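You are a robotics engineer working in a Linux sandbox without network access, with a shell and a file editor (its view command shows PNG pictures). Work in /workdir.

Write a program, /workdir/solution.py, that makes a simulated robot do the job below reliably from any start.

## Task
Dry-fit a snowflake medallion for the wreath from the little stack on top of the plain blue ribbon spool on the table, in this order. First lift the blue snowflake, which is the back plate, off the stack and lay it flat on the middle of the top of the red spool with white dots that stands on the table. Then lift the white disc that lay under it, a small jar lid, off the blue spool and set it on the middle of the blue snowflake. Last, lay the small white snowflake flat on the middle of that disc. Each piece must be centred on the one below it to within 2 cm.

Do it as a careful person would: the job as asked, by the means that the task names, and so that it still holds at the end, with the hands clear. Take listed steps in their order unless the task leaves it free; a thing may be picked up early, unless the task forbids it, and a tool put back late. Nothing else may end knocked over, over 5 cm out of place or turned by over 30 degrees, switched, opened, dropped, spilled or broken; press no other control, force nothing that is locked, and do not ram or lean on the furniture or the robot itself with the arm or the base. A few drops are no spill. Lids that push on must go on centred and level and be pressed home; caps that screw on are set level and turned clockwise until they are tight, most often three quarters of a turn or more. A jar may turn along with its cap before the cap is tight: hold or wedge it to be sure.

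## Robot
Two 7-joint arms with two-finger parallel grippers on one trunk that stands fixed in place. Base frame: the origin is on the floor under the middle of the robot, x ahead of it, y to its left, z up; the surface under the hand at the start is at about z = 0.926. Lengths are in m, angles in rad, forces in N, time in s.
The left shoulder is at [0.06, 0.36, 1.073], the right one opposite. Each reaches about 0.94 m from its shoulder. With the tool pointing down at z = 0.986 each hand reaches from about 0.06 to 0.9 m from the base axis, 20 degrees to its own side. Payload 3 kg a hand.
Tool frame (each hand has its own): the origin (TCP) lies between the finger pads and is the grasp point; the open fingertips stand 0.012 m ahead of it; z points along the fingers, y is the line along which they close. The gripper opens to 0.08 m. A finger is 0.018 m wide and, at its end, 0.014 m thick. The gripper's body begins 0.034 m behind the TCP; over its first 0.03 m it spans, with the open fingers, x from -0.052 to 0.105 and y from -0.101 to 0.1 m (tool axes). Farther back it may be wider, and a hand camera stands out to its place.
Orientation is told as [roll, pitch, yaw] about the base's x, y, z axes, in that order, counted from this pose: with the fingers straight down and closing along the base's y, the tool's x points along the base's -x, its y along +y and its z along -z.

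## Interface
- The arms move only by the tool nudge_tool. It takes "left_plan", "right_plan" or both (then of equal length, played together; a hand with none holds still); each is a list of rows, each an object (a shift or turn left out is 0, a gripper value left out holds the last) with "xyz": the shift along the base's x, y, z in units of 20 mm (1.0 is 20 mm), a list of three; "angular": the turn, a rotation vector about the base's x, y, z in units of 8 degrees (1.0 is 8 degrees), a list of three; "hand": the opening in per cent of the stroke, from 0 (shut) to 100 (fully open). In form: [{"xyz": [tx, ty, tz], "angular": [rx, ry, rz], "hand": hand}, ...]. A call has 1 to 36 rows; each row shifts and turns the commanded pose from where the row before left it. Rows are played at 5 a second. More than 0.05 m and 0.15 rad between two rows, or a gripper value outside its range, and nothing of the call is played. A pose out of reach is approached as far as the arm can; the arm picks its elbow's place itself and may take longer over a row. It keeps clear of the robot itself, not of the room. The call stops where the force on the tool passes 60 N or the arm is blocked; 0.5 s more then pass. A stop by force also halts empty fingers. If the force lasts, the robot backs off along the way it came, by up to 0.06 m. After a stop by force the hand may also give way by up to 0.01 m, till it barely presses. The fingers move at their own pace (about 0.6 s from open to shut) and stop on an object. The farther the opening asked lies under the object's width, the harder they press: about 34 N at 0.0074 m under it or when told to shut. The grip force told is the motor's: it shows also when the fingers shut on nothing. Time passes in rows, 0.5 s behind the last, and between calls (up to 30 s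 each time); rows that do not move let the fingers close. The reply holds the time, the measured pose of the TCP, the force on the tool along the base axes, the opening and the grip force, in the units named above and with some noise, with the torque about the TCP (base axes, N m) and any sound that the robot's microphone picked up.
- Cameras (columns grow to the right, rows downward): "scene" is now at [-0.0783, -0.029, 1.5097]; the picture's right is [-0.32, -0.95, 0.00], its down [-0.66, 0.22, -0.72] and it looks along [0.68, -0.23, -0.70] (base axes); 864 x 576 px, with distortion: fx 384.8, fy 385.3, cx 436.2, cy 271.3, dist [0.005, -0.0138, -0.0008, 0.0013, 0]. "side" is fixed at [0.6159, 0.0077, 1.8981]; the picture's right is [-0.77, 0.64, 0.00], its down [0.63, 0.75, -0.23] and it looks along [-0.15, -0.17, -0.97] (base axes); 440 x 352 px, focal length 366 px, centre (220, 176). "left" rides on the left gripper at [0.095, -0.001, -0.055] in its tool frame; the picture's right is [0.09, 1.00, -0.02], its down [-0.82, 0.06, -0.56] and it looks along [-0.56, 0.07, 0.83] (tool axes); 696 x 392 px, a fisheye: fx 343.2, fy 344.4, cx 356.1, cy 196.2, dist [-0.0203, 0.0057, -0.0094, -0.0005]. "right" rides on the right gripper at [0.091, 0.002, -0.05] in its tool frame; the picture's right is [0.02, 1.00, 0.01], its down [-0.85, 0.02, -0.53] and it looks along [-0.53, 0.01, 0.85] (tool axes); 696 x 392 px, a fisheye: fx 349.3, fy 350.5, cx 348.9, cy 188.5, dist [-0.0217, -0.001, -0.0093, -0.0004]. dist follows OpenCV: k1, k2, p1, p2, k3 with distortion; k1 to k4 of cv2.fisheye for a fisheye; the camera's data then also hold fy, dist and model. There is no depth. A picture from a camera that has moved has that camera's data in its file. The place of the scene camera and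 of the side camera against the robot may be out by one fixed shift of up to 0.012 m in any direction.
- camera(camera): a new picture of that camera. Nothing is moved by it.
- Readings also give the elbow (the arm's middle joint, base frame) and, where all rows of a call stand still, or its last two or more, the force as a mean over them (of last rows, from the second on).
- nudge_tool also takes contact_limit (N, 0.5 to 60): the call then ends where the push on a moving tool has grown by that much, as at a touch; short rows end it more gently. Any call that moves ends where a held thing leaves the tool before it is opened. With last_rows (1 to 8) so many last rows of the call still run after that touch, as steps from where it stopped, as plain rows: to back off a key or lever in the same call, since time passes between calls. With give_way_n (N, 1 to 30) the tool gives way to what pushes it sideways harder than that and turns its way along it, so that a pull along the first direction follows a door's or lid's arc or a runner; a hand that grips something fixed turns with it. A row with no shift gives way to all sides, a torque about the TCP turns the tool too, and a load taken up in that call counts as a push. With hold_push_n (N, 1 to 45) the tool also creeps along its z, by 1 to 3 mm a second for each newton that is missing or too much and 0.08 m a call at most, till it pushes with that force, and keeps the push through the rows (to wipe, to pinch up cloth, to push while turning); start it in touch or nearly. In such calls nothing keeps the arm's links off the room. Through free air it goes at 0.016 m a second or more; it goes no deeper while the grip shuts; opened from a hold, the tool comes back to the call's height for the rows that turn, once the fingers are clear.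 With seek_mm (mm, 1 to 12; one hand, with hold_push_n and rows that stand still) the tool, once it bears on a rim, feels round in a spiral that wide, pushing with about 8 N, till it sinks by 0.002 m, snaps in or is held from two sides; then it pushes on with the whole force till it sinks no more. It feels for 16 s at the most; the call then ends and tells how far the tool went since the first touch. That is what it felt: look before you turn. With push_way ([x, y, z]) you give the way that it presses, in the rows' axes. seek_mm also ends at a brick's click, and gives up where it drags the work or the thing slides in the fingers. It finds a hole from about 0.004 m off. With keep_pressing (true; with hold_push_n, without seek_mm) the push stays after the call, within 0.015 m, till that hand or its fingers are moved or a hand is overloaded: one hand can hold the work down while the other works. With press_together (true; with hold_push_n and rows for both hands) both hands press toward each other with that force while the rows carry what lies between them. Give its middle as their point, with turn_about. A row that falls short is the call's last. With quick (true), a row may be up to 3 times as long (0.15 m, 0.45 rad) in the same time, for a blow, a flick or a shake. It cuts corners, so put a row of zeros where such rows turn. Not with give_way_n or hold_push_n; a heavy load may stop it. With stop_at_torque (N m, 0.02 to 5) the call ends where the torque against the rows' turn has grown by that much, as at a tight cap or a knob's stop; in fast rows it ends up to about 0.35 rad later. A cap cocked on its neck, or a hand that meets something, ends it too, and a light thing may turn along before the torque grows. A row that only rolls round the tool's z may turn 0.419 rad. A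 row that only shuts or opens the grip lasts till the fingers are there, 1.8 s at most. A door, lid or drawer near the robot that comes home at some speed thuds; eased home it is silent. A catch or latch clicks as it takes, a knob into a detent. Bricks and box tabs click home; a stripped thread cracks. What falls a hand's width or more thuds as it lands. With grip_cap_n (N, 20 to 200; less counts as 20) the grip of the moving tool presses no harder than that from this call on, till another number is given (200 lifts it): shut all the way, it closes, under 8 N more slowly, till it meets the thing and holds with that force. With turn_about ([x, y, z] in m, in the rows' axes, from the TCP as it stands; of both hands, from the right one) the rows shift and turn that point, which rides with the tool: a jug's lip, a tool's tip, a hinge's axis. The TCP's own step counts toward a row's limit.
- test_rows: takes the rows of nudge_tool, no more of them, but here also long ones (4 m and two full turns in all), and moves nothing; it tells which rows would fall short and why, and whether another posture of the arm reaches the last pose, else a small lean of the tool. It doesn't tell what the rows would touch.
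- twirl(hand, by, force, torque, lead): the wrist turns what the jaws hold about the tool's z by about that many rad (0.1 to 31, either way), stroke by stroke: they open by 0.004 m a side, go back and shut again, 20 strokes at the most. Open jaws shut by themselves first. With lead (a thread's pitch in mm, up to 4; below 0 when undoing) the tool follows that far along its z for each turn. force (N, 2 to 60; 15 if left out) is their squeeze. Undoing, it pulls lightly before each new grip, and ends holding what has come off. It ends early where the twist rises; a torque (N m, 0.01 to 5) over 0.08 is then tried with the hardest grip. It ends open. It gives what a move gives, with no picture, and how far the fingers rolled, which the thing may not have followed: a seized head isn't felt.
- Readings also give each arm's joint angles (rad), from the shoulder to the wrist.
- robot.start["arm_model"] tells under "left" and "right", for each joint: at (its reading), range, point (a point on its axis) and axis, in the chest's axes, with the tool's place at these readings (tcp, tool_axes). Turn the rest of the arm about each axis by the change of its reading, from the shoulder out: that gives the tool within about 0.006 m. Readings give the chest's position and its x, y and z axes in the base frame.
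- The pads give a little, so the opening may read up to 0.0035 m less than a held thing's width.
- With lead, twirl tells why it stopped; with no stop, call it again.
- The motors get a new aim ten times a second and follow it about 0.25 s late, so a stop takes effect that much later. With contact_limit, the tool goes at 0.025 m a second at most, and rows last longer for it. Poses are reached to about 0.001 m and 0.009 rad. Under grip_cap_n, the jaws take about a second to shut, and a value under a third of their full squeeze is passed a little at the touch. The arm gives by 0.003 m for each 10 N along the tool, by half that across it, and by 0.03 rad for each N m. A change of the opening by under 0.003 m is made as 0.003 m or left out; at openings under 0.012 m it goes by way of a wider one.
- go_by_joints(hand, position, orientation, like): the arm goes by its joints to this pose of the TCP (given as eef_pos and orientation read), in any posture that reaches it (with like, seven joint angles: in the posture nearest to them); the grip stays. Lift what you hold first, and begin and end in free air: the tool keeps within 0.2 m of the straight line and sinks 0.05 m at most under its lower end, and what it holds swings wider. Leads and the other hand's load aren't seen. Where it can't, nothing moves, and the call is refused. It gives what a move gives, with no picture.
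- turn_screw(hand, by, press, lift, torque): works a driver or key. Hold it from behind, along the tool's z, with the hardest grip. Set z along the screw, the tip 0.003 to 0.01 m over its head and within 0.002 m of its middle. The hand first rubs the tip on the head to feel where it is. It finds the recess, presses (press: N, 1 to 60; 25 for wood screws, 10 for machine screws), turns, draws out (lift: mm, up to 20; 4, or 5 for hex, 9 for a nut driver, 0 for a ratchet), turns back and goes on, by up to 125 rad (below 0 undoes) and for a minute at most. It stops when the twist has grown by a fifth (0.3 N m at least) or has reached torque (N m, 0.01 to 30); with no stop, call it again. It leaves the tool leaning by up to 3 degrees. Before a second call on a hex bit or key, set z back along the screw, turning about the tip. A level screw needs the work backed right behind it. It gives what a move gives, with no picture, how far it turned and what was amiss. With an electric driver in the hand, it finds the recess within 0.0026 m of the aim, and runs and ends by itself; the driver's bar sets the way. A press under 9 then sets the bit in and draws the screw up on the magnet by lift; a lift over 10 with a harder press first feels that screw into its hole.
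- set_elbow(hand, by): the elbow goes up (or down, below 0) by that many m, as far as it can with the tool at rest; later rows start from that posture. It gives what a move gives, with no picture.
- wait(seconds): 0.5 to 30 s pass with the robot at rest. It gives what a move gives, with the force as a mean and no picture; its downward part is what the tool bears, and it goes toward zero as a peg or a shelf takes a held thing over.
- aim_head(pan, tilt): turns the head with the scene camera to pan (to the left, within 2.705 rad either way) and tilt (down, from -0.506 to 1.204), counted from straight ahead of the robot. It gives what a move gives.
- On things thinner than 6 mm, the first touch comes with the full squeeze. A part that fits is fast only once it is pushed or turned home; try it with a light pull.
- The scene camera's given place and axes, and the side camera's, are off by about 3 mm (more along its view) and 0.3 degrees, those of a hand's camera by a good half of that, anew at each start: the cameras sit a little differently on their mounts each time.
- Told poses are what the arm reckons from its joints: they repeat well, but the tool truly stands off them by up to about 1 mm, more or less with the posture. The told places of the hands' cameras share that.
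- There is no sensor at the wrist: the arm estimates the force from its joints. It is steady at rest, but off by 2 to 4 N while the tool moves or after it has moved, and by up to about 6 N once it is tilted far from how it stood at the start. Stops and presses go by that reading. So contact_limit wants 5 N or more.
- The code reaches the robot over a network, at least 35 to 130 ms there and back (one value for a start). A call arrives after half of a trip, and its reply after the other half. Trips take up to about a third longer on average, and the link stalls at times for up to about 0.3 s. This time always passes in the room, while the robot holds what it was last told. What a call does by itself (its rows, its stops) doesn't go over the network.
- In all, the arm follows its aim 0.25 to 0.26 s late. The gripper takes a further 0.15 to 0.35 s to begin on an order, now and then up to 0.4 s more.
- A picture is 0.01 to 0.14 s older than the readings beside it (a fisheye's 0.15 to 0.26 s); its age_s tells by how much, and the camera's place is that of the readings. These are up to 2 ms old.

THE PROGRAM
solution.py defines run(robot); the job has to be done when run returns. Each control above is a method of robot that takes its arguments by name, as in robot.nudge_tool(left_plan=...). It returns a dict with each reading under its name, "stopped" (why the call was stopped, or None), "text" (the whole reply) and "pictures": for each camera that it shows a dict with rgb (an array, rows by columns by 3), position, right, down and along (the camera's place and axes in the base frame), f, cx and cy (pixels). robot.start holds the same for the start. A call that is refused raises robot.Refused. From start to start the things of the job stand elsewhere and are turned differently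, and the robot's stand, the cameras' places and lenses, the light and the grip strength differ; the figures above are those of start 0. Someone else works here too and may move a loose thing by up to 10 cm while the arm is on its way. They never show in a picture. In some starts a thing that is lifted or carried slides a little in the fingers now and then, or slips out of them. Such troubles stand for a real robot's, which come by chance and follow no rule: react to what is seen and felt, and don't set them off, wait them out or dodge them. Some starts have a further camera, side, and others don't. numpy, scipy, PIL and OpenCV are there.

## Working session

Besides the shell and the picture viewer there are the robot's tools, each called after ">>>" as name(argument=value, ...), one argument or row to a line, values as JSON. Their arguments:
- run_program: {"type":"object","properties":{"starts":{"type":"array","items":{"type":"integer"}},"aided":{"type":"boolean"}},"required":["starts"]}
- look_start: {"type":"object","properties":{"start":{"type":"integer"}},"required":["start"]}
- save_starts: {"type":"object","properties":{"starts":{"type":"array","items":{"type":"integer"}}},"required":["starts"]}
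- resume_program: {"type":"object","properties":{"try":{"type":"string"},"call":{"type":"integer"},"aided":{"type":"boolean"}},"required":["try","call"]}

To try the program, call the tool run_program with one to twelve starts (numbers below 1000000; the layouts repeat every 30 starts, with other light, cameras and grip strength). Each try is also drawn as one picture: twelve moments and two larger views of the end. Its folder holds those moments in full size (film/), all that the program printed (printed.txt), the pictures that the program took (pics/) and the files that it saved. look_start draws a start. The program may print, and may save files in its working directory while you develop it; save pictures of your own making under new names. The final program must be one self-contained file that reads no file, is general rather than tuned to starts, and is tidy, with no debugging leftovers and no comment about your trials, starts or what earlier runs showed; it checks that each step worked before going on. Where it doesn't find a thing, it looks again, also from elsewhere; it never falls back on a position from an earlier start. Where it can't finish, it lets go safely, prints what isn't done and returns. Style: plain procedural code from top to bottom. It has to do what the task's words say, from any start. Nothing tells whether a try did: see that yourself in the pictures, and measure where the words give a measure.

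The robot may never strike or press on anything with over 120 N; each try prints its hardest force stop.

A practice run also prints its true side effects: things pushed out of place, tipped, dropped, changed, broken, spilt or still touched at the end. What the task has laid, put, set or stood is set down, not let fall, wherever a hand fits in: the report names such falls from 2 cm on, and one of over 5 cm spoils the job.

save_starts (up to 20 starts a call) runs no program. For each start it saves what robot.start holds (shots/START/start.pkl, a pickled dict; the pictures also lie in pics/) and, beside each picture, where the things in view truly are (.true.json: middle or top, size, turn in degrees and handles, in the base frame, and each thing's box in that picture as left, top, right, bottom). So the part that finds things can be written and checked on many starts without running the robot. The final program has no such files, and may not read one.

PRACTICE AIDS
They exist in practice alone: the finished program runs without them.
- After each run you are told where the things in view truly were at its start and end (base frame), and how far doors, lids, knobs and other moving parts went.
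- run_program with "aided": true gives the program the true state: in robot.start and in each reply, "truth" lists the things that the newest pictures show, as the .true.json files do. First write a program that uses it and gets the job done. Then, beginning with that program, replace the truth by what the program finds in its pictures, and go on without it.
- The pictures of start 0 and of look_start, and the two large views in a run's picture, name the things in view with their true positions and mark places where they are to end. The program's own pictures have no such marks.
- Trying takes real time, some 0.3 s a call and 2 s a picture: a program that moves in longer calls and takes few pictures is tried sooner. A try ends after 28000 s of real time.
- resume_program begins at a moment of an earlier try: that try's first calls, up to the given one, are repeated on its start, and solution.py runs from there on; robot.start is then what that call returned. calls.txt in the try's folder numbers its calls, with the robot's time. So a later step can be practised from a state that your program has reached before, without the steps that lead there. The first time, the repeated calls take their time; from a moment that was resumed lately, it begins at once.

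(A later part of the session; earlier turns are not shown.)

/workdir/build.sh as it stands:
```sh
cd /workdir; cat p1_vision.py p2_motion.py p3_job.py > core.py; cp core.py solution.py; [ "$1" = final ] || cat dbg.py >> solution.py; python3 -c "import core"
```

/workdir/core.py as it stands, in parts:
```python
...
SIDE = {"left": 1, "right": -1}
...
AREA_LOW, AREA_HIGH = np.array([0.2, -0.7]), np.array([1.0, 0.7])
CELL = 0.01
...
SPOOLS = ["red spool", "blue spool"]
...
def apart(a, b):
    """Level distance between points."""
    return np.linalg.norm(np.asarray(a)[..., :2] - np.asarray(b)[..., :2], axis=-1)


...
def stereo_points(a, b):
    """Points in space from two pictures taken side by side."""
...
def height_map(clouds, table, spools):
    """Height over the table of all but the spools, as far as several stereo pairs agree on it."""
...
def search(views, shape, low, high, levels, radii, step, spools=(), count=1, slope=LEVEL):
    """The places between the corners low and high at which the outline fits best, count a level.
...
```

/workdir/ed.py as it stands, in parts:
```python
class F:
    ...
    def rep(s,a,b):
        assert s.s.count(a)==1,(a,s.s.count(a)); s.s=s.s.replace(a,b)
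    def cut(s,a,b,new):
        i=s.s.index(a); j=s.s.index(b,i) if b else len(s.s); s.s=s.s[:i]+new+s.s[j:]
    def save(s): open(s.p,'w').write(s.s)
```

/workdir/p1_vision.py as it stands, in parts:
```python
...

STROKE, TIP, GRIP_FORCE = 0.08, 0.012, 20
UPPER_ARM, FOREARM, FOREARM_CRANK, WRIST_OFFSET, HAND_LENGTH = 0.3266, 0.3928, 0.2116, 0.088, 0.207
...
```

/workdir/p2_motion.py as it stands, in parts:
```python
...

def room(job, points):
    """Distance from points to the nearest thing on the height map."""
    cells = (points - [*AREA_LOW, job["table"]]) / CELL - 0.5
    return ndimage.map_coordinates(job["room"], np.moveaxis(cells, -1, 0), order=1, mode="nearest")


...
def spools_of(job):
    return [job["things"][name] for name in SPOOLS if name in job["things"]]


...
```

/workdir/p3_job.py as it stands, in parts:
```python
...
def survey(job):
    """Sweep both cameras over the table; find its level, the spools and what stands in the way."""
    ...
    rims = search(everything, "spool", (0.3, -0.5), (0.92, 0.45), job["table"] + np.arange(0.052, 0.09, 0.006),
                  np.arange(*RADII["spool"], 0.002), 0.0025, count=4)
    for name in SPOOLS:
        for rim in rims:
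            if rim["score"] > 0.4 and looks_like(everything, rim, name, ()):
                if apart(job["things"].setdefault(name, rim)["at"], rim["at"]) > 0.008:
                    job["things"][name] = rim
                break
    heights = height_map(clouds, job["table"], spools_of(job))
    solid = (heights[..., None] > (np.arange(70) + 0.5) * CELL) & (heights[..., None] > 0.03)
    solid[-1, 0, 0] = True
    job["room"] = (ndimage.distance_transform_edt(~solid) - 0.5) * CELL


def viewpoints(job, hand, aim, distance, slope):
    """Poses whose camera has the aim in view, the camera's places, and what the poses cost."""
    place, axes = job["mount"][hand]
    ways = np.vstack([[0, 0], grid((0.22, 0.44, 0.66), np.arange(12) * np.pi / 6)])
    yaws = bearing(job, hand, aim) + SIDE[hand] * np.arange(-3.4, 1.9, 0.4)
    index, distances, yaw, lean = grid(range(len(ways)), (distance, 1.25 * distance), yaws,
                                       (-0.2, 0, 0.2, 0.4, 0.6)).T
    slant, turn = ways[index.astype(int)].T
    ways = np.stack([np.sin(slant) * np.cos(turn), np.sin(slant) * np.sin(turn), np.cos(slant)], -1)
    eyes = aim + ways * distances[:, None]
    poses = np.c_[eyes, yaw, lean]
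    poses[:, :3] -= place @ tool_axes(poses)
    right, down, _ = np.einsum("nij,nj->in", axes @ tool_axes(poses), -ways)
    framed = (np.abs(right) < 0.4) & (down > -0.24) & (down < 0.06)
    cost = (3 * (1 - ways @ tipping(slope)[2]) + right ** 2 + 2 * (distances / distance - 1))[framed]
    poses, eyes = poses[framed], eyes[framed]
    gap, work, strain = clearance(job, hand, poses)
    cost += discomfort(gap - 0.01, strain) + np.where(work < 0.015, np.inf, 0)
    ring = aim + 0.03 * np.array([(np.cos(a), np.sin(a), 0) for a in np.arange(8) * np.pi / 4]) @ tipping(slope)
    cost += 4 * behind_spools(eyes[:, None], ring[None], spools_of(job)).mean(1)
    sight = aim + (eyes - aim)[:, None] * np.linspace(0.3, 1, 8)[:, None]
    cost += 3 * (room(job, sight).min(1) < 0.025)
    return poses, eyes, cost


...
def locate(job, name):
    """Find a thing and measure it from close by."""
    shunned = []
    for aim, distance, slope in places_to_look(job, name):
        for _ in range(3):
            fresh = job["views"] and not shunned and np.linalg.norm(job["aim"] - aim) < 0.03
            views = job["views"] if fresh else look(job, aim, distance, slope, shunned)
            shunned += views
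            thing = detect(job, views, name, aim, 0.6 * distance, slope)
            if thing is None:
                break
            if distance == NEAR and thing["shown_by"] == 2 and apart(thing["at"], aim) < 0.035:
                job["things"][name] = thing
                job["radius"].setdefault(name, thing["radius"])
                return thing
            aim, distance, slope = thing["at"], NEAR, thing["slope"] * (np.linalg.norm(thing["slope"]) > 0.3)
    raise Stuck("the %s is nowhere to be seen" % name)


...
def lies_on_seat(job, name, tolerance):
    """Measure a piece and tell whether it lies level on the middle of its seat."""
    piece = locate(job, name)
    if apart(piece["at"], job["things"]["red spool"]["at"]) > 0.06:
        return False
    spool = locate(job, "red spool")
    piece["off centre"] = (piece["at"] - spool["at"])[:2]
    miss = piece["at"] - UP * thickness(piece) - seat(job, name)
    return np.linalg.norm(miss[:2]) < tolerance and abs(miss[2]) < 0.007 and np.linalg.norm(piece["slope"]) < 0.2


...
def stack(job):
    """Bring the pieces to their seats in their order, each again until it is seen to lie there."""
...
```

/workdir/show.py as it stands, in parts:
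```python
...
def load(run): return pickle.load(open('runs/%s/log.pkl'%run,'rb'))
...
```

```bash
cd /workdir && cat > t10.py <<'E'
import pickle,sys,numpy as np,core
from core import *
for s in (45,48,56,75):
    try: L=pickle.load(open('runs/040_start%d/log.pkl'%s,'rb'))
    except Exception as e: print(s,e); continue
    sv=L[0]; views=sv[1]; table=sv[2]
    det=[e for e in L if e[0]=='detect' and e[1]=='blue snowflake'][0]
    spools=[det[5]['things'][n] for n in SPOOLS]
    clouds=[stereo_points(a,b) for h in SIDE for a,b in zip(views[h],views[h][1:])]
    H=height_map(clouds,table,spools)
    c=sv[3]['blue snowflake ornament']['centre']
    i,j=((np.array(c[:2])-AREA_LOW)/CELL).astype(int)
    print(s,c); print((H[i-6:i+7,j-8:j+9]*100).round().astype(int))
E
python3 t10.py
```

```text
45 [0.694, 0.051, 0.836]
[[0 0 0 0 0 0 0 0 0 0 0 0 0 0 0 0 0]
 [0 0 0 0 0 0 0 0 0 0 0 0 0 0 0 0 0]
 [0 0 0 0 0 0 0 0 0 0 0 0 0 0 0 0 0]
 [0 0 0 0 0 0 0 4 0 0 0 0 0 0 0 0 0]
 [0 0 0 0 0 0 4 5 0 0 0 0 0 0 0 0 0]
 [0 0 0 0 0 0 4 5 0 0 0 0 0 0 0 0 0]
 [0 0 0 0 0 0 4 5 0 0 0 0 0 0 0 0 0]
 [0 0 0 0 0 0 4 5 0 0 0 0 0 0 0 0 0]
 [0 0 0 0 0 0 0 6 4 0 0 0 0 0 0 0 0]
 [0 0 0 0 0 0 0 4 5 0 0 0 0 0 0 0 0]
 [0 0 0 0 0 0 0 0 0 0 0 0 0 0 0 0 0]
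 [0 0 0 0 0 0 0 0 0 0 0 0 0 0 0 0 0]
 [0 0 0 0 0 0 0 0 0 0 0 0 0 0 0 0 0]]
48 [0.729, 0.048, 0.855]
[[0 0 0 0 0 0 0 0 0 0 0 0 0 0 0 0 0]
 [0 0 0 0 0 0 0 0 0 0 0 0 0 0 0 0 0]
 [0 0 0 0 0 0 0 0 0 0 0 0 0 0 0 0 0]
 [0 0 0 0 0 0 0 0 4 0 0 0 0 0 0 0 0]
 [0 0 0 0 0 0 0 0 5 0 0 0 0 0 0 0 0]
 [0 0 0 0 0 0 0 4 5 0 0 0 0 0 0 0 0]
 [0 0 0 0 0 0 0 5 6 0 0 0 0 0 0 0 0]
 [0 0 0 0 0 0 0 5 5 0 0 0 0 0 0 0 0]
 [0 0 0 0 0 0 4 5 5 0 0 0 0 0 0 0 0]
 [0 0 0 0 0 0 0 4 5 5 0 0 0 0 0 0 0]
 [0 0 0 0 0 0 0 0 4 4 0 0 0 0 0 0 0]
 [0 0 0 0 0 0 0 0 4 0 0 0 0 0 0 0 0]
 [0 0 0 0 0 0 0 0 0 0 0 0 0 0 0 0 0]]
56 [0.65, 0.022, 0.849]
[[0 0 0 0 0 0 0 0 0 0 0 0 0 0 0 0 0]
 [0 0 0 0 0 0 0 0 0 0 0 0 0 0 0 0 0]
 [0 0 0 0 0 0 0 0 0 0 0 0 0 0 0 0 0]
 [0 0 0 0 0 0 0 5 0 0 0 0 0 0 0 0 0]
 [0 0 0 0 0 0 0 4 0 0 0 0 0 0 0 0 0]
 [0 0 0 0 0 0 0 4 0 0 0 0 0 0 0 0 0]
 [0 0 0 0 0 0 4 4 0 0 0 0 0 0 0 0 0]
 [0 0 0 0 0 0 4 4 0 0 0 0 0 0 0 0 0]
 [0 0 0 0 0 0 0 4 0 0 0 0 0 0 0 0 0]
 [0 0 0 0 0 0 0 0 0 0 0 0 0 0 0 0 0]
 [0 0 0 0 0 0 0 0 0 0 0 0 0 0 0 0 0]
 [0 0 0 0 0 0 0 0 0 0 0 0 0 0 0 0 0]
 [0 0 0 0 0 0 0 0 0 0 0 0 0 0 0 0 0]]
75 [0.694, 0.054, 0.837]
[[0 0 0 0 0 0 0 0 0 0 0 0 0 0 0 0 0]
 [0 0 0 0 0 0 0 0 0 0 0 0 0 0 0 0 0]
 [0 0 0 0 0 0 0 0 0 0 0 0 0 0 0 0 0]
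 [0 0 0 0 0 0 0 6 6 0 0 0 0 0 0 0 0]
 [0 0 0 0 0 0 4 5 5 0 0 0 0 0 0 0 0]
 [0 0 0 0 0 0 4 5 5 0 0 0 0 0 0 0 0]
 [0 0 0 0 0 0 4 5 5 0 0 0 0 0 0 0 0]
 [0 0 0 0 0 0 0 5 5 0 0 0 0 0 0 0 0]
 [0 0 0 0 0 0 0 4 5 0 0 0 0 0 0 0 0]
 [0 0 0 0 0 0 0 0 5 0 0 0 0 0 0 0 0]
 [0 0 0 0 0 0 0 0 0 0 0 0 0 0 0 0 0]
 [0 0 0 0 0 0 0 0 0 0 0 0 0 0 0 0 0]
 [0 0 0 0 0 0 0 0 0 0 0 0 0 0 0 0 0]]
```

```bash
cd /workdir && python3 - <<'E'
from ed import F
f=F('p2_motion.py')
f.rep('''def room(job, points):
''','''def chart(job, heights):
    """Keep a height map, and how far each cell of the space over the table is from it."""
    solid = (heights[..., None] > (np.arange(70) + 0.5) * CELL) & (heights[..., None] > 0.03)
    solid[-1, 0, 0] = True
    job["heights"], job["room"] = heights, (ndimage.distance_transform_edt(~solid) - 0.5) * CELL


def unchart(job, piece):
    """Take a piece that leans high enough to be on the height map off it."""
    heights = job["heights"]
    cells = AREA_LOW + (np.stack(np.indices(heights.shape), -1) + 0.5) * CELL
    top = piece["at"][2] + piece["radius"] * np.linalg.norm(piece["slope"]) - job["table"]
    own = (apart(cells, piece["at"]) < piece["radius"] + 0.025) & (heights > 0) & (heights < top + 0.005)
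    if own.any():
        chart(job, heights * ~own)


def room(job, points):
''')
f.save()
f=F('p3_job.py')
f.cut('''    heights = height_map(clouds, job["table"], spools_of(job))
''','''

def viewpoints''','''    chart(job, height_map(clouds, job["table"], spools_of(job)))
''')
f.rep('''                job["radius"].setdefault(name, thing["radius"])
''','''                job["radius"].setdefault(name, thing["radius"])
                if thing["slope"].any():
                    unchart(job, thing)
''')
f.save()
E
cat ed.py; sed -n 40,58p p3_job.py; bash build.sh
```

```text
class F:
    def __init__(s,p): s.p=p; s.s=open(p).read()
    def rep(s,a,b):
        assert s.s.count(a)==1,(a,s.s.count(a)); s.s=s.s.replace(a,b)
    def cut(s,a,b,new):
        i=s.s.index(a); j=s.s.index(b,i) if b else len(s.s); s.s=s.s[:i]+new+s.s[j:]
    def save(s): open(s.p,'w').write(s.s)
    job["table"], job["sweep"], job["views"] = table_level(clouds), views, []
    job["floor"] = job["table"]
    everything = views["left"] + views["right"]
    rims = search(everything, "spool", (0.3, -0.5), (0.92, 0.45), job["table"] + np.arange(0.052, 0.09, 0.006),
                  np.arange(*RADII["spool"], 0.002), 0.0025, count=4)
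    for name in SPOOLS:
        for rim in rims:
            if rim["score"] > 0.4 and looks_like(everything, rim, name, ()):
                if apart(job["things"].setdefault(name, rim)["at"], rim["at"]) > 0.008:
                    job["things"][name] = rim
                break
    chart(job, height_map(clouds, job["table"], spools_of(job)))


def viewpoints(job, hand, aim, distance, slope):
    """Poses whose camera has the aim in view, the camera's places, and what the poses cost."""
    place, axes = job["mount"][hand]
    ways = np.vstack([[0, 0], grid((0.22, 0.44, 0.66), np.arange(12) * np.pi / 6)])
    yaws = bearing(job, hand, aim) + SIDE[hand] * np.arange(-3.4, 1.9, 0.4)
```

```bash
cd /workdir && python3 - <<'E'
from ed import F
f=F('p3_job.py')
f.rep('''    piece = locate(job, name)
    if "lid" not in job["things"]:
''','''    if tries % 4 == 3:
        survey(job)  # the height map may be out of date
    piece = locate(job, name)
    if "lid" not in job["things"]:
''')
f.save()
E
bash build.sh
```

```text
(no output)
```

>>> run_program(
  starts=[45,48,56,75,100],
  aided=true,
)

```text
start 45: the program ran to its end; ended at 415 s after 220 calls; force stops 0; side effects: none; picture: runs/041_start45/film.png
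truly, at the start (base frame, m): blue snowflake ornament middle [0.694, 0.051, 0.836], turned -87.0 degrees; spare dotted ribbon spool middle [0.666, -0.152, 0.83], turned -138.0 degrees; white jar lid middle [0.694, 0.049, 0.804], turned -87.0 degrees; white snowflake ornament middle [0.541, -0.177, 0.798], turned -94.0 degrees; spare plain ribbon spool middle [0.69, 0.119, 0.83], turned -87.0 degrees; red hat mesh square middle [0.759, -0.338, 0.822], its own corners [[0.634, -0.308, 0.855], [0.641, -0.383, 0.869], [0.884, -0.364, 0.872], [0.877, -0.284, 0.856]], 54% lying open; mesh square middle [0.805, -0.499, 0.822], its own corners [[0.678, -0.478, 0.855], [0.69, -0.552, 0.869], [0.931, -0.516, 0.872], [0.918, -0.437, 0.856]], 54% lying open; cutting mat middle [0.891, 0.221, 0.797], turned -87.0 degrees; wire clip jaw middle [0.778, 0.478, 0.806], turned to -0.0 degrees (shut 0.0, open 30.0); wire clip middle [0.785, 0.48, 0.81], turned -101.0 degrees; zip tie middle [0.918, 0.135, 0.824]
truly, at the end (base frame, m): blue snowflake ornament middle [0.666, -0.152, 0.864], turned -48.0 degrees; spare dotted ribbon spool middle [0.667, -0.152, 0.83], turned -138.0 degrees; white jar lid middle [0.666, -0.152, 0.871], turned -93.0 degrees; white snowflake ornament middle [0.666, -0.152, 0.878], turned -94.0 degrees
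truly, parts that move: wire clip jaw turns from 0 (shut) to 30 (open) degrees: -0 at the start, -0 to -0 on the way, -0 at the end
Trying again: the white snowflake slipped out of the fingers
Trying again: the white snowflake slipped out of the fingers
Trying again: the white snowflake slipped out of the fingers
The medallion is stacked.

start 48: the program ran to its end; ended at 404 s after 210 calls; force stops 0; side effects: none; picture: runs/041_start48/film.png
truly, at the start (base frame, m): blue snowflake ornament middle [0.729, 0.048, 0.855], turned -85.0 degrees; spare dotted ribbon spool middle [0.701, -0.031, 0.849], turned -83.0 degrees; white jar lid middle [0.729, 0.047, 0.822], turned -85.0 degrees; white snowflake ornament middle [0.516, 0.007, 0.817], turned 156.0 degrees; spare plain ribbon spool middle [0.723, 0.117, 0.849], turned -85.0 degrees; red hat mesh square middle [0.81, -0.348, 0.841], its own corners [[0.68, -0.322, 0.875], [0.69, -0.398, 0.889], [0.939, -0.371, 0.892], [0.928, -0.288, 0.876]], 54% lying open; wire clip jaw middle [0.799, 0.488, 0.824], turned to -0.0 degrees (shut 0.0, open 30.0); wire clip middle [0.806, 0.49, 0.829], turned -99.0 degrees; left mouse button middle [0.752, 0.555, 0.839], slid to -0.0 (shut 0.0, open 0.001); wire clip middle [0.799, 0.508, 0.822], turned 78.0 degrees; scroll wheel middle [0.745, 0.567, 0.837], turned to 0.0 degrees (shut 0.0, open 360.0); wire clip jaw middle [0.807, 0.51, 0.822], turned to -0.0 degrees (shut 0.0, open 30.0); cutting mat middle [0.924, 0.229, 0.816], turned -85.0 degrees
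truly, at the end (base frame, m): blue snowflake ornament middle [0.701, -0.035, 0.883], turned -89.0 degrees; spare dotted ribbon spool middle [0.701, -0.032, 0.849], turned -83.0 degrees; white jar lid middle [0.7, -0.035, 0.891], turned -89.0 degrees; white snowflake ornament middle [0.7, -0.036, 0.899], turned 156.0 degrees
truly, parts that move: wire clip jaw turns from 0 (shut) to 30 (open) degrees: -0 at the start, -0 to -0 on the way, -0 at the end; left mouse button slides from 0 (shut) to 1 (open) mm: -0 at the start, -0 to -0 on the way, -0 at the end; scroll wheel turns from 0 (shut) to 360 (open) degrees: 0 at the start, 0 to 0 on the way, 0 at the end; wire clip jaw turns from 0 (shut) to 30 (open) degrees: -0 at the start, -0 to -0 on the way, -0 at the end
Trying again: the fingers didn't close on the lid
Trying again: the fingers didn't close on the lid
Trying again: the fingers didn't close on the lid
Trying again: the fingers didn't close on the lid
The medallion is stacked.

start 56: the program ran to its end; ended at 282 s after 145 calls; force stops 0; side effects: none; picture: runs/041_start56/film.png
truly, at the start (base frame, m): blue snowflake ornament middle [0.65, 0.022, 0.849], turned -95.0 degrees; spare dotted ribbon spool middle [0.649, -0.136, 0.841], turned 113.0 degrees; white jar lid middle [0.649, 0.012, 0.814], turned -95.0 degrees; white snowflake ornament middle [0.414, 0.103, 0.809], turned -8.0 degrees; red hat mesh square middle [0.662, -0.382, 0.832], its own corners [[0.54, -0.336, 0.866], [0.538, -0.411, 0.88], [0.783, -0.425, 0.883], [0.786, -0.344, 0.867]], 54% lying open; spare plain ribbon spool middle [0.655, 0.083, 0.841], turned -95.0 degrees; wire clip jaw middle [0.791, 0.431, 0.817], turned to -0.0 degrees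 (shut 0.0, open 30.0); wire clip middle [0.798, 0.431, 0.821], turned -109.0 degrees; mesh petal middle [0.866, -0.11, 0.832], its own corners [[0.875, -0.037, 0.827], [0.85, -0.179, 0.836], [0.859, -0.181, 0.841], [0.881, -0.038, 0.827]], 61% lying open; left mouse button middle [0.756, 0.503, 0.83], slid to -0.0 (shut 0.0, open 0.001); wire clip middle [0.794, 0.451, 0.814], turned 68.0 degrees; wire clip jaw middle [0.802, 0.451, 0.814], turned to -0.0 degrees (shut 0.0, open 30.0); mesh petal middle [0.891, -0.157, 0.834], its own corners [[0.885, -0.098, 0.837], [0.882, -0.228, 0.836], [0.895, -0.229, 0.842], [0.898, -0.099, 0.843]], 62% lying open; scroll wheel middle [0.751, 0.516, 0.827], turned to 0.0 degrees (shut 0.0, open 360.0); right mouse button middle [0.755, 0.529, 0.83], slid to -0.0 (shut 0.0, open 0.001); wire clip middle [0.816, 0.467, 0.814], turned 71.0 degrees
truly, at the end (base frame, m): blue snowflake ornament middle [0.649, -0.136, 0.875], turned -96.0 degrees; spare dotted ribbon spool middle [0.648, -0.136, 0.841], turned 113.0 degrees; white jar lid middle [0.648, -0.137, 0.882], turned -110.0 degrees; white snowflake ornament middle [0.648, -0.136, 0.89], turned -8.0 degrees; white mesh roll middle [0.61, 0.802, 0.934], turned 47.0 degrees; mesh square middle [0.685, -0.549, 0.832], its own corners [[0.561, -0.511, 0.866], [0.564, -0.586, 0.88], [0.81, -0.584, 0.883], [0.807, -0.502, 0.867]], 54% lying open; red hat mesh square middle [0.662, -0.382, 0.832], its own corners [[0.54, -0.336, 0.866], [0.538, -0.411, 0.88], [0.783, -0.425, 0.883], [0.786, -0.344, 0.867]], 54% lying open
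truly, parts that move: wire clip jaw turns from 0 (shut) to 30 (open) degrees: -0 at the start, -0 to -0 on the way, -0 at the end; left mouse button slides from 0 (shut) to 1 (open) mm: -0 at the start, -0 to -0 on the way, -0 at the end; wire clip jaw turns from 0 (shut) to 30 (open) degrees: -0 at the start, -0 to -0 on the way, -0 at the end; scroll wheel turns from 0 (shut) to 360 (open) degrees: 0 at the start, 0 to 0 on the way, 0 at the end; right mouse button slides from 0 (shut) to 1 (open) mm: -0 at the start, -0 to -0 on the way, -0 at the end; wire clip jaw turns from 0 (shut) to 30 (open) degrees: -0 at the start, -0 to -0 on the way, -0 at the end
Trying again: the lid slipped out of the fingers
Trying again: the white snowflake isn't seen where it was measured
The medallion is stacked.

start 75: the program ran to its end; ended at 301 s after 146 calls; force stops 0; side effects: none; picture: runs/041_start75/film.png
truly, at the start (base frame, m): blue snowflake ornament middle [0.694, 0.054, 0.837], turned -87.0 degrees; spare dotted ribbon spool middle [0.666, -0.152, 0.83], turned -138.0 degrees; white jar lid middle [0.694, 0.048, 0.804], turned -87.0 degrees; white snowflake ornament middle [0.541, -0.177, 0.798], turned -94.0 degrees; spare plain ribbon spool middle [0.69, 0.119, 0.83], turned -87.0 degrees; red hat mesh square middle [0.759, -0.338, 0.822], its own corners [[0.634, -0.308, 0.855], [0.641, -0.383, 0.869], [0.884, -0.364, 0.872], [0.877, -0.284, 0.856]], 54% lying open; cutting mat middle [0.891, 0.221, 0.797], turned -87.0 degrees; wire clip middle [0.785, 0.48, 0.81], turned -101.0 degrees; wire clip jaw middle [0.778, 0.478, 0.806], turned to -0.0 degrees (shut 0.0, open 30.0); wire clip middle [0.778, 0.498, 0.803],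 turned 75.0 degrees; wire clip jaw middle [0.786, 0.5, 0.803], turned to -0.0 degrees (shut 0.0, open 30.0)
truly, at the end (base frame, m): blue snowflake ornament middle [0.665, -0.153, 0.864], turned -38.0 degrees; spare dotted ribbon spool middle [0.666, -0.152, 0.83], turned -138.0 degrees; white jar lid middle [0.665, -0.152, 0.871], turned -95.0 degrees; white snowflake ornament middle [0.665, -0.153, 0.878], turned -94.0 degrees
truly, parts that move: wire clip jaw turns from 0 (shut) to 30 (open) degrees: -0 at the start, -0 to -0 on the way, -0 at the end; wire clip jaw turns from 0 (shut) to 30 (open) degrees: -0 at the start, -0 to -0 on the way, -0 at the end; wire clip jaw turns from 0 (shut) to 30 (open) degrees: -0 at the start, -0 to -0 on the way, -0 at the end
Trying again: the lid slipped out of the fingers
Trying again: the lid slipped out of the fingers
The medallion is stacked.

start 100: the program ran to its end; ended at 224 s after 115 calls; force stops 0; side effects: none; picture: runs/041_start100/film.png
truly, at the start (base frame, m): blue snowflake ornament middle [0.633, -0.055, 0.838], turned -94.0 degrees; spare dotted ribbon spool middle [0.635, -0.276, 0.831], turned -143.0 degrees; white jar lid middle [0.632, -0.061, 0.805], turned -94.0 degrees; white snowflake ornament middle [0.348, -0.065, 0.799], turned -174.0 degrees; spare plain ribbon spool middle [0.637, 0.01, 0.831], turned -94.0 degrees; wire clip middle [0.771, 0.361, 0.811], turned -108.0 degrees; wire clip jaw middle [0.764, 0.361, 0.807], turned to -0.0 degrees (shut 0.0, open 30.0); cutting mat middle [0.848, 0.091, 0.798], turned -94.0 degrees; red hat mesh square middle [0.655, -0.455, 0.823], its own corners [[0.533, -0.411, 0.857], [0.532, -0.487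, 0.871], [0.778, -0.495, 0.873], [0.779, -0.414, 0.857]], 54% lying open; wire clip middle [0.766, 0.38, 0.804], turned 69.0 degrees; wire clip jaw middle [0.774, 0.381, 0.804], turned to -0.0 degrees (shut 0.0, open 30.0); left mouse button middle [0.727, 0.432, 0.821], slid to -0.0 (shut 0.0, open 0.001); zip tie middle [0.866, 0.001, 0.825]; scroll wheel middle [0.721, 0.445, 0.818], turned to 0.0 degrees (shut 0.0, open 360.0); wire clip middle [0.788, 0.397, 0.804], turned 72.0 degrees; wire clip middle [0.806, 0.383, 0.804], turned 64.0 degrees
truly, at the end (base frame, m): blue snowflake ornament middle [0.636, -0.276, 0.865], turned -54.0 degrees; spare dotted ribbon spool middle [0.635, -0.276, 0.831], turned -143.0 degrees; white jar lid middle [0.635, -0.275, 0.872], turned -73.0 degrees; white snowflake ornament middle [0.635, -0.276, 0.88], turned -174.0 degrees
truly, parts that move: wire clip jaw turns from 0 (shut) to 30 (open) degrees: -0 at the start, -0 to -0 on the way, -0 at the end; wire clip jaw turns from 0 (shut) to 30 (open) degrees: -0 at the start, -0 to -0 on the way, -0 at the end; left mouse button slides from 0 (shut) to 1 (open) mm: -0 at the start, -0 to -0 on the way, -0 at the end; scroll wheel turns from 0 (shut) to 360 (open) degrees: 0 at the start, 0 to 0 on the way, 0 at the end; wire clip jaw turns from 0 (shut) to 30 (open) degrees: -0 at the start, -0 to -0 on the way, -0 at the end
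The medallion is stacked.
```

```bash
cd /workdir && for s in 45 48 56 75; do echo == $s; grep -E "PLAN|lower|grip|STOP|SOUND|!! tr" runs/041_start$s/log.txt | cut -c1-170; done; echo; grep -l "the lid slipped" runs/*/printed.txt
```

```text
== 45
78.9 PLAN blue snowflake right [0.695, 0.049, 0.839, -1.526, 0.6] gap/work/strain [0.129, 0.015, 0.0]
   lower False z [0.6944, 0.0496, 0.8387, -1.527, 0.599] z-expected mm -0.7 F [1.4, 1.8, 0.5] gap [0.129]
   grip 0.0509 15.9 z 0.8386
   lower False z [0.6661, -0.151, 0.8763, -0.827, -0.298] z-expected mm 1.6 F [1.1, 1.8, 1.5] gap [0.079]
124.6 PLAN lid right [0.694, 0.048, 0.815, 1.396, -0.1] gap/work/strain [0.131, -0.019, 0.0]
   lower False z [0.6939, 0.0483, 0.8139, 1.393, -0.101] z-expected mm -1.1 F [0.9, 2.1, 1.8] gap [0.131]
   grip 0.0437 16.6 z 0.814
   lower False z [0.6667, -0.1527, 0.8852, 1.394, -0.101] z-expected mm 0.9 F [1.0, 1.2, 0.5] gap [0.067]
173.5 PLAN white snowflake right [0.541, -0.177, 0.805, -0.595, 0.0] gap/work/strain [0.088, -0.019, 0.729]
   lower True z [0.542, -0.1761, 0.809, -0.591, -0.005] z-expected mm 0.6 F [0.7, 1.4, 0.6] gap [0.086]
   lower True z [0.5406, -0.1766, 0.8091, -0.591, -0.005] z-expected mm 0.7 F [-0.2, 1.5, -0.3] gap [0.086]
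   grip 0.0504 16.9 z 0.8091
  STOP 197.5 stopped in row 9 (right hand): the held thing left the tool; the commanded pose is now the measured one
  !! transfer the white snowflake slipped out of the fingers
212.2 PLAN white snowflake right [0.52, -0.166, 0.806, 0.442, 0.0] gap/work/strain [0.062, -0.019, 0.792]
   lower True z [0.5196, -0.1658, 0.8092, 0.442, -0.003] z-expected mm 0.5 F [0.7, 2.2, -1.7] gap [0.06]
   lower True z [0.5196, -0.1657, 0.8091, 0.441, -0.002] z-expected mm 0.4 F [0.9, 3.5, 0.4] gap [0.06]
   grip 0.0504 16.0 z 0.8091
  STOP 240.4 stopped in row 8 (right hand): the held thing left the tool; the commanded pose is now the measured one
  !! lower the white snowflake slipped out of the fingers
  !! transfer the white snowflake slipped out of the fingers
258.2 PLAN white snowflake right [0.666, -0.153, 0.887, 0.457, 0.0] gap/work/strain [0.065, -0.012, 0.0]
   lower False z [0.6656, -0.1531, 0.8871, 0.452, -0.002] z-expected mm 0.4 F [-0.6, 1.6, 0.5] gap [0.065]
   grip 0.0504 17.0 z 0.8871
   lower True z [0.5601, 0.0002, 0.8092, 0.461, 0.003] z-expected mm -11.7 F [0.3, 3.2, 0.7] gap [0.178]
332.9 PLAN white snowflake right [0.56, 0.0, 0.806, 0.46, 0.0] gap/work/strain [0.187, -0.019, 0.279]
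   lower True z [0.5605, 0.0008, 0.809, 0.463, 0.0] z-expected mm 0.2 F [-0.4, 1.1, -0.5] gap [0.185]
   lower True z [0.5603, -0.0001, 0.8089, 0.456, 0.0] z-expected mm 0.1 F [0.7, 1.6, 0.4] gap [0.185]
   grip 0.0504 18.2 z 0.8089
  STOP 355.0 stopped in row 8 (right hand): the held thing left the tool; the commanded pose is now the measured one
  !! transfer the white snowflake slipped out of the fingers
368.0 PLAN white snowflake right [0.561, -0.001, 0.805, 0.454, 0.0] gap/work/strain [0.185, -0.019, 0.284]
   lower True z [0.5612, 0.0003, 0.8089, 0.457, 0.003] z-expected mm 1.0 F [-0.3, 1.5, 0.6] gap [0.183]
   lower True z [0.5607, -0.0004, 0.8092, 0.455, -0.002] z-expected mm 1.3 F [0.8, 1.8, 0.6] gap [0.183]
   grip 0.0504 15.6 z 0.8092
   lower False z [0.666, -0.1525, 0.8956, 0.452, -0.005] z-expected mm 1.4 F [0.1, 2.1, 0.8] gap [0.08]
== 48
70.9 PLAN blue snowflake left [0.728, 0.049, 0.859, -1.581, 0.4] gap/work/strain [0.012, -0.019, 0.669]
   lower True z [0.7283, 0.0493, 0.859, -1.582, 0.393] z-expected mm -0.5 F [-1.3, 0.6, 2.0] gap [0.011]
   lower True z [0.7282, 0.0483, 0.8585, -1.581, 0.393] z-expected mm -1.0 F [-1.9, 0.5, 2.8] gap [0.011]
   grip 0.0542 17.5 z 0.8587
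   lower False z [0.6996, -0.0285, 0.8966, -1.581, -0.511] z-expected mm 1.0 F [-0.2, -2.7, 0.1] gap [0.075]
118.6 PLAN lid left [0.725, 0.043, 0.83, 1.047, -0.1] gap/work/strain [0.038, -0.022, 0.157]
   lower True z [0.7251, 0.0426, 0.842, 1.047, -0.075] z-expected mm 6.8 F [-2.1, 0.2, 1.4] gap [0.038]
   grip 0.0 16.3 z 0.8423
  !! transfer the fingers didn't close on the lid
160.0 PLAN lid left [0.725, 0.041, 0.83, -2.007, 0.0] gap/work/strain [0.033, -0.022, 0.0]
   lower True z [0.725, 0.0408, 0.8392, -2.014, 0.0] z-expected mm 3.5 F [-0.5, -0.5, 1.4] gap [0.033]
   grip 0.0 14.6 z 0.8394
  !! transfer the fingers didn't close on the lid
197.0 PLAN lid left [0.734, 0.037, 0.831, 1.134, -0.1] gap/work/strain [0.035, -0.022, 0.364]
   lower True z [0.735, 0.0358, 0.8419, 1.129, -0.07] z-expected mm 6.3 F [-0.8, 1.4, 1.1] gap [0.034]
   grip 0.0 35.5 z 0.8419
  !! transfer the fingers didn't close on the lid
268.6 PLAN lid left [0.738, 0.043, 0.833, -1.396, -0.1] gap/work/strain [0.102, -0.022, 0.0]
   lower True z [0.7377, 0.0436, 0.8398, -1.393, -0.087] z-expected mm 3.8 F [-0.1, 0.2, -0.8] gap [0.101]
   grip 0.0 35.2 z 0.8406
  !! transfer the fingers didn't close on the lid
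312.1 PLAN lid left [0.737, 0.041, 0.831, -1.745, 0.0] gap/work/strain [0.087, -0.022, 0.029]
   lower True z [0.7365, 0.0405, 0.8351, -1.745, -0.002] z-expected mm -0.5 F [-1.5, 1.4, -1.3] gap [0.087]
   grip 0.0445 16.9 z 0.8351
   lower False z [0.6985, -0.0357, 0.9089, -1.745, -0.001] z-expected mm 0.8 F [-1.2, -0.1, 0.9] gap [0.158]
356.8 PLAN white snowflake left [0.514, 0.007, 0.823, -0.431, 0.0] gap/work/strain [0.268, -0.018, 0.392]
   lower True z [0.514, 0.0082, 0.8261, -0.43, 0.004] z-expected mm 0.2 F [-3.5, -0.2, -0.4] gap [0.266]
   lower True z [0.5146, 0.0067, 0.826, -0.43, 0.004] z-expected mm 0.1 F [-1.5, 0.1, -0.6] gap [0.266]
   grip 0.0515 16.8 z 0.8262
   lower False z [0.6982, -0.0355, 0.913, -0.426, 0.009] z-expected mm 1.5 F [-0.2, -0.1, -1.0] gap [0.185]
== 56
77.8 PLAN blue snowflake left [0.649, 0.021, 0.851, -1.664, 0.6] gap/work/strain [0.115, 0.007, 0.0]
   lower False z [0.6495, 0.0202, 0.8523, -1.665, 0.606] z-expected mm 1.0 F [0.2, 0.1, -0.1] gap [0.115]
   grip 0.0518 17.8 z 0.8523
   lower False z [0.6499, -0.1341, 0.8877, -1.674, -0.463] z-expected mm 1.9 F [0.0, -1.2, 2.7] gap [0.111]
127.6 PLAN lid left [0.648, 0.01, 0.829, -1.396, 0.1] gap/work/strain [0.127, -0.014, 0.0]
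   lower False z [0.6481, 0.0103, 0.8284, -1.395, 0.103] z-expected mm -0.5 F [-0.3, 0.0, 0.1] gap [0.127]
   grip 0.0437 18.0 z 0.8283
  SOUND 148.1 heard: thud
  STOP 148.1 stopped in row 7 (left hand): the held thing left the tool; the commanded pose is now the measured one
  !! travel the lid slipped out of the fingers
  !! transfer the lid slipped out of the fingers
162.8 PLAN lid left [0.647, -0.036, 0.826, -0.785, -0.1] gap/work/strain [0.15, -0.012, 0.107]
   lower False z [0.6468, -0.0362, 0.8257, -0.787, -0.101] z-expected mm -0.6 F [0.3, -0.5, 0.1] gap [0.15]
   grip 0.0438 18.3 z 0.8257
   lower False z [0.6477, -0.1365, 0.8979, -0.785, -0.1] z-expected mm 1.4 F [1.2, -0.9, -0.3] gap [0.12]
212.3 PLAN white snowflake right [0.413, 0.104, 0.814, 0.898, 0.0] gap/work/strain [0.202, -0.025, 0.403]
  !! transfer the white snowflake isn't seen where it was measured
239.3 PLAN white snowflake right [0.413, 0.104, 0.82, 0.899, 0.0] gap/work/strain [0.203, -0.018, 0.372]
   lower True z [0.4133, 0.1044, 0.8195, 0.897, 0.005] z-expected mm -3.8 F [-2.3, 2.2, 3.0] gap [0.202]
   lower True z [0.4132, 0.104, 0.8193, 0.899, 0.004] z-expected mm -4.0 F [-1.0, 1.6, 2.7] gap [0.202]
   grip 0.0506 18.0 z 0.8193
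   lower False z [0.6481, -0.1361, 0.9069, 0.901, 0.004] z-expected mm 1.8 F [-0.7, 2.8, 0.3] gap [0.122]
== 75
79.8 PLAN blue snowflake right [0.694, 0.053, 0.839, -1.533, 0.6] gap/work/strain [0.122, 0.017, 0.0]
   lower False z [0.6936, 0.0535, 0.839, -1.532, 0.597] z-expected mm 0.1 F [1.4, 1.7, -1.8] gap [0.122]
   grip 0.0509 20.9 z 0.839
   lower False z [0.665, -0.1502, 0.879, -0.66, -0.405] z-expected mm 1.3 F [2.2, -1.7, -1.0] gap [0.084]
125.7 PLAN lid right [0.694, 0.048, 0.815, -1.222, 0.1] gap/work/strain [0.135, -0.017, 0.432]
   lower False z [0.6941, 0.0476, 0.8145, -1.222, 0.098] z-expected mm -0.2 F [0.9, -2.0, -2.0] gap [0.135]
   grip 0.0433 19.9 z 0.8147
  SOUND 149.7 heard: thud
  STOP 149.7 stopped in row 4 (right hand): the held thing left the tool; the commanded pose is now the measured one
  !! travel the lid slipped out of the fingers
  !! transfer the lid slipped out of the fingers
161.1 PLAN lid right [0.69, 0.014, 0.814, 0.785, 0.0] gap/work/strain [0.141, -0.008, 0.0]
   lower False z [0.6905, 0.0134, 0.8147, 0.787, -0.005] z-expected mm 1.1 F [0.0, -1.5, -1.3] gap [0.141]
   grip 0.0433 19.9 z 0.8147
  STOP 185.8 stopped in row 5 (right hand): the held thing left the tool; the commanded pose is now the measured one
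  !! transfer the lid slipped out of the fingers
201.7 PLAN lid right [0.687, 0.014, 0.812, 0.785, 0.0] gap/work/strain [0.144, -0.009, 0.0]
   lower False z [0.688, 0.0139, 0.8123, 0.784, 0.002] z-expected mm 0.0 F [0.6, -0.8, -1.1] gap [0.144]
   grip 0.0433 20.7 z 0.8124
   lower False z [0.6653, -0.1527, 0.8837, 0.783, 0.0] z-expected mm 0.9 F [1.2, 0.3, -0.8] gap [0.081]
247.9 PLAN white snowflake right [0.54, -0.176, 0.806, -0.593, 0.0] gap/work/strain [0.091, -0.016, 0.73]
   lower True z [0.5413, -0.176, 0.8085, -0.592, -0.002] z-expected mm -0.4 F [0.1, 0.5, -2.0] gap [0.089]
   lower True z [0.54, -0.1761, 0.8087, -0.592, -0.002] z-expected mm -0.2 F [0.9, 0.8, -2.2] gap [0.089]
   grip 0.0502 19.8 z 0.8089
   lower False z [0.6652, -0.1523, 0.8934, -0.592, 0.0] z-expected mm 1.8 F [1.3, 1.4, 0.8] gap [0.086]

runs/035_start0/printed.txt
runs/035_start13/printed.txt
runs/036_start0/printed.txt
runs/040_start100/printed.txt
runs/040_start45/printed.txt
runs/041_start56/printed.txt
runs/041_start75/printed.txt
```

```bash
cd /workdir && cat > slips.py <<'E'
import glob,re,collections,os,sys
for run in sorted({r.split('/')[1][:3] for r in glob.glob('runs/*_start*')}):
    if run<sys.argv[1]: continue
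    C=collections.Counter(); S=[]; F=[]
    for r in glob.glob('runs/%s_*'%run):
        if not os.path.exists(r+'/log.txt'): continue
        name=None
        for l in open(r+'/log.txt'):
            m=re.search(r'PLAN (blue|lid|white)',l)
            if m: name=m[1]
            m=re.match(r'\s+grip ([\d.]+) ([\d.]+)',l)
            if m and float(m[1])>0.03: C[name]+=1; F.append(float(m[2]))
            if 'left the tool' in l and 'STOP' in l: S.append((r.split('start')[1],name))
    if C: print(run,dict(C),'F',round(sum(F)/len(F)),S, sorted(int(r.split('start')[1]) for r in glob.glob('runs/%s_*'%run)))
E
python3 slips.py 000
```

```text
010 {'blue': 1, 'lid': 1, 'white': 1} F 34 [] [0]
011 {'blue': 12, 'lid': 16, 'white': 16} F 39 [('20', 'white'), ('20', 'white'), ('20', 'white'), ('9', 'white')] [1, 2, 3, 5, 9, 10, 11, 12, 13, 17, 20, 24]
012 {'blue': 10, 'lid': 10, 'white': 13} F 40 [('5', 'white')] [4, 5, 6, 9, 11, 15, 18, 19, 20, 26]
015 {'blue': 13, 'lid': 14, 'white': 12} F 30 [] [5, 6, 7, 8, 14, 16, 21, 22, 23, 25, 28, 29]
032 {'blue': 6} F 30 [] [5, 7, 9, 12, 22, 28]
033 {'blue': 6, 'lid': 6, 'white': 7} F 30 [('22', 'white')] [5, 7, 9, 12, 22, 28]
035 {'blue': 8, 'lid': 9, 'white': 12} F 31 [('13', 'blue'), ('13', 'lid'), ('13', 'white'), ('13', 'white'), ('0', 'lid'), ('0', 'white'), ('1', 'white'), ('1', 'white')] [0, 1, 4, 6, 8, 13]
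036 {'blue': 10, 'lid': 11, 'white': 10} F 27 [('17', 'white'), ('13', 'white'), ('0', 'lid'), ('0', 'white')] [0, 4, 10, 13, 17]
037 {'blue': 9, 'lid': 8, 'white': 9} F 18 [('41', 'white')] [40, 41, 42, 43, 44, 45, 46, 47, 48, 49]
040 {'blue': 6, 'lid': 8, 'white': 7} F 18 [('45', 'lid'), ('45', 'white'), ('100', 'lid')] [45, 48, 56, 70, 75, 100, 102, 110]
041 {'blue': 5, 'lid': 8, 'white': 9} F 18 [('45', 'white'), ('45', 'white'), ('45', 'white'), ('56', 'lid'), ('75', 'lid'), ('75', 'lid')] [45, 48, 56, 75, 100]
```

```bash
cd /workdir
sed -i 's/STROKE, TIP, GRIP_FORCE = 0.08, 0.012, 20/STROKE, TIP, GRIP_FORCE = 0.08, 0.012, 32/' p1_vision.py && bash build.sh; grep -E "detect.*lid|PLAN lid|lower|grip" runs/041_start48/log.txt | cut -c1-220 | sed -n 5,26p
```

```text
118.6 detect#10 lid left aim [0.728, 0.047, 0.856] ([0.7266, 0.0459, 0.8253], 'r', 0.0225, 'sc', 0.86, 2, 'slope', [0.0, 0.0]) ERR [-2.4, -0.1, -2.2] 0.0 tilt 0
118.6 PLAN lid left [0.725, 0.043, 0.83, 1.047, -0.1] gap/work/strain [0.038, -0.022, 0.157]
   lower True z [0.7251, 0.0426, 0.842, 1.047, -0.075] z-expected mm 6.8 F [-2.1, 0.2, 1.4] gap [0.038]
   grip 0.0 16.3 z 0.8423
155.3 detect#12 lid left aim [0.727, 0.046, 0.825] ([0.7273, 0.0457, 0.8259], 'r', 0.0225, 'sc', 0.92, 2, 'slope', [0.0, 0.0]) ERR [-1.7, -0.3, -1.6] -0.0 tilt 0
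160.0 PLAN lid left [0.725, 0.041, 0.83, -2.007, 0.0] gap/work/strain [0.033, -0.022, 0.0]
   lower True z [0.725, 0.0408, 0.8392, -2.014, 0.0] z-expected mm 3.5 F [-0.5, -0.5, 1.4] gap [0.033]
   grip 0.0 14.6 z 0.8394
191.9 detect#17 lid left aim [0.727, 0.046, 0.826] ([0.7367, 0.0422, 0.8269], 'r', 0.0225, 'sc', 0.9, 2, 'slope', [0.0, 0.0]) ERR [-1.3, 0.2, -0.6] -0.0 tilt 0
197.0 PLAN lid left [0.734, 0.037, 0.831, 1.134, -0.1] gap/work/strain [0.035, -0.022, 0.364]
   lower True z [0.735, 0.0358, 0.8419, 1.129, -0.07] z-expected mm 6.3 F [-0.8, 1.4, 1.1] gap [0.034]
   grip 0.0 35.5 z 0.8419
264.5 detect#23 lid right aim [0.737, 0.042, 0.827] ([0.7378, 0.042, 0.8287], 'r', 0.0225, 'sc', 0.96, 2, 'slope', [0.0, 0.0]) ERR [-0.2, 0.0, 1.2] -0.0 tilt 0
268.6 PLAN lid left [0.738, 0.043, 0.833, -1.396, -0.1] gap/work/strain [0.102, -0.022, 0.0]
   lower True z [0.7377, 0.0436, 0.8398, -1.393, -0.087] z-expected mm 3.8 F [-0.1, 0.2, -0.8] gap [0.101]
   grip 0.0 35.2 z 0.8406
306.9 detect#28 lid left aim [0.738, 0.042, 0.829] ([0.7368, 0.0414, 0.8269], 'r', 0.0223, 'sc', 0.94, 2, 'slope', [0.0, 0.0]) ERR [-1.2, -0.6, -0.6] -0.2 tilt 0
312.1 PLAN lid left [0.737, 0.041, 0.831, -1.745, 0.0] gap/work/strain [0.087, -0.022, 0.029]
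   lower True z [0.7365, 0.0405, 0.8351, -1.745, -0.002] z-expected mm -0.5 F [-1.5, 1.4, -1.3] gap [0.087]
   grip 0.0445 16.9 z 0.8351
   lower False z [0.6985, -0.0357, 0.9089, -1.745, -0.001] z-expected mm 0.8 F [-1.2, -0.1, 0.9] gap [0.158]
348.5 detect#35 lid left aim [0.699, -0.035, 0.896] ([0.6982, -0.0352, 0.8943], 'r', 0.0226, 'sc', 0.93, 2, 'slope', [0.0, 0.0]) ERR [-1.8, -0.2, -2.2] 0.1 tilt 0
```

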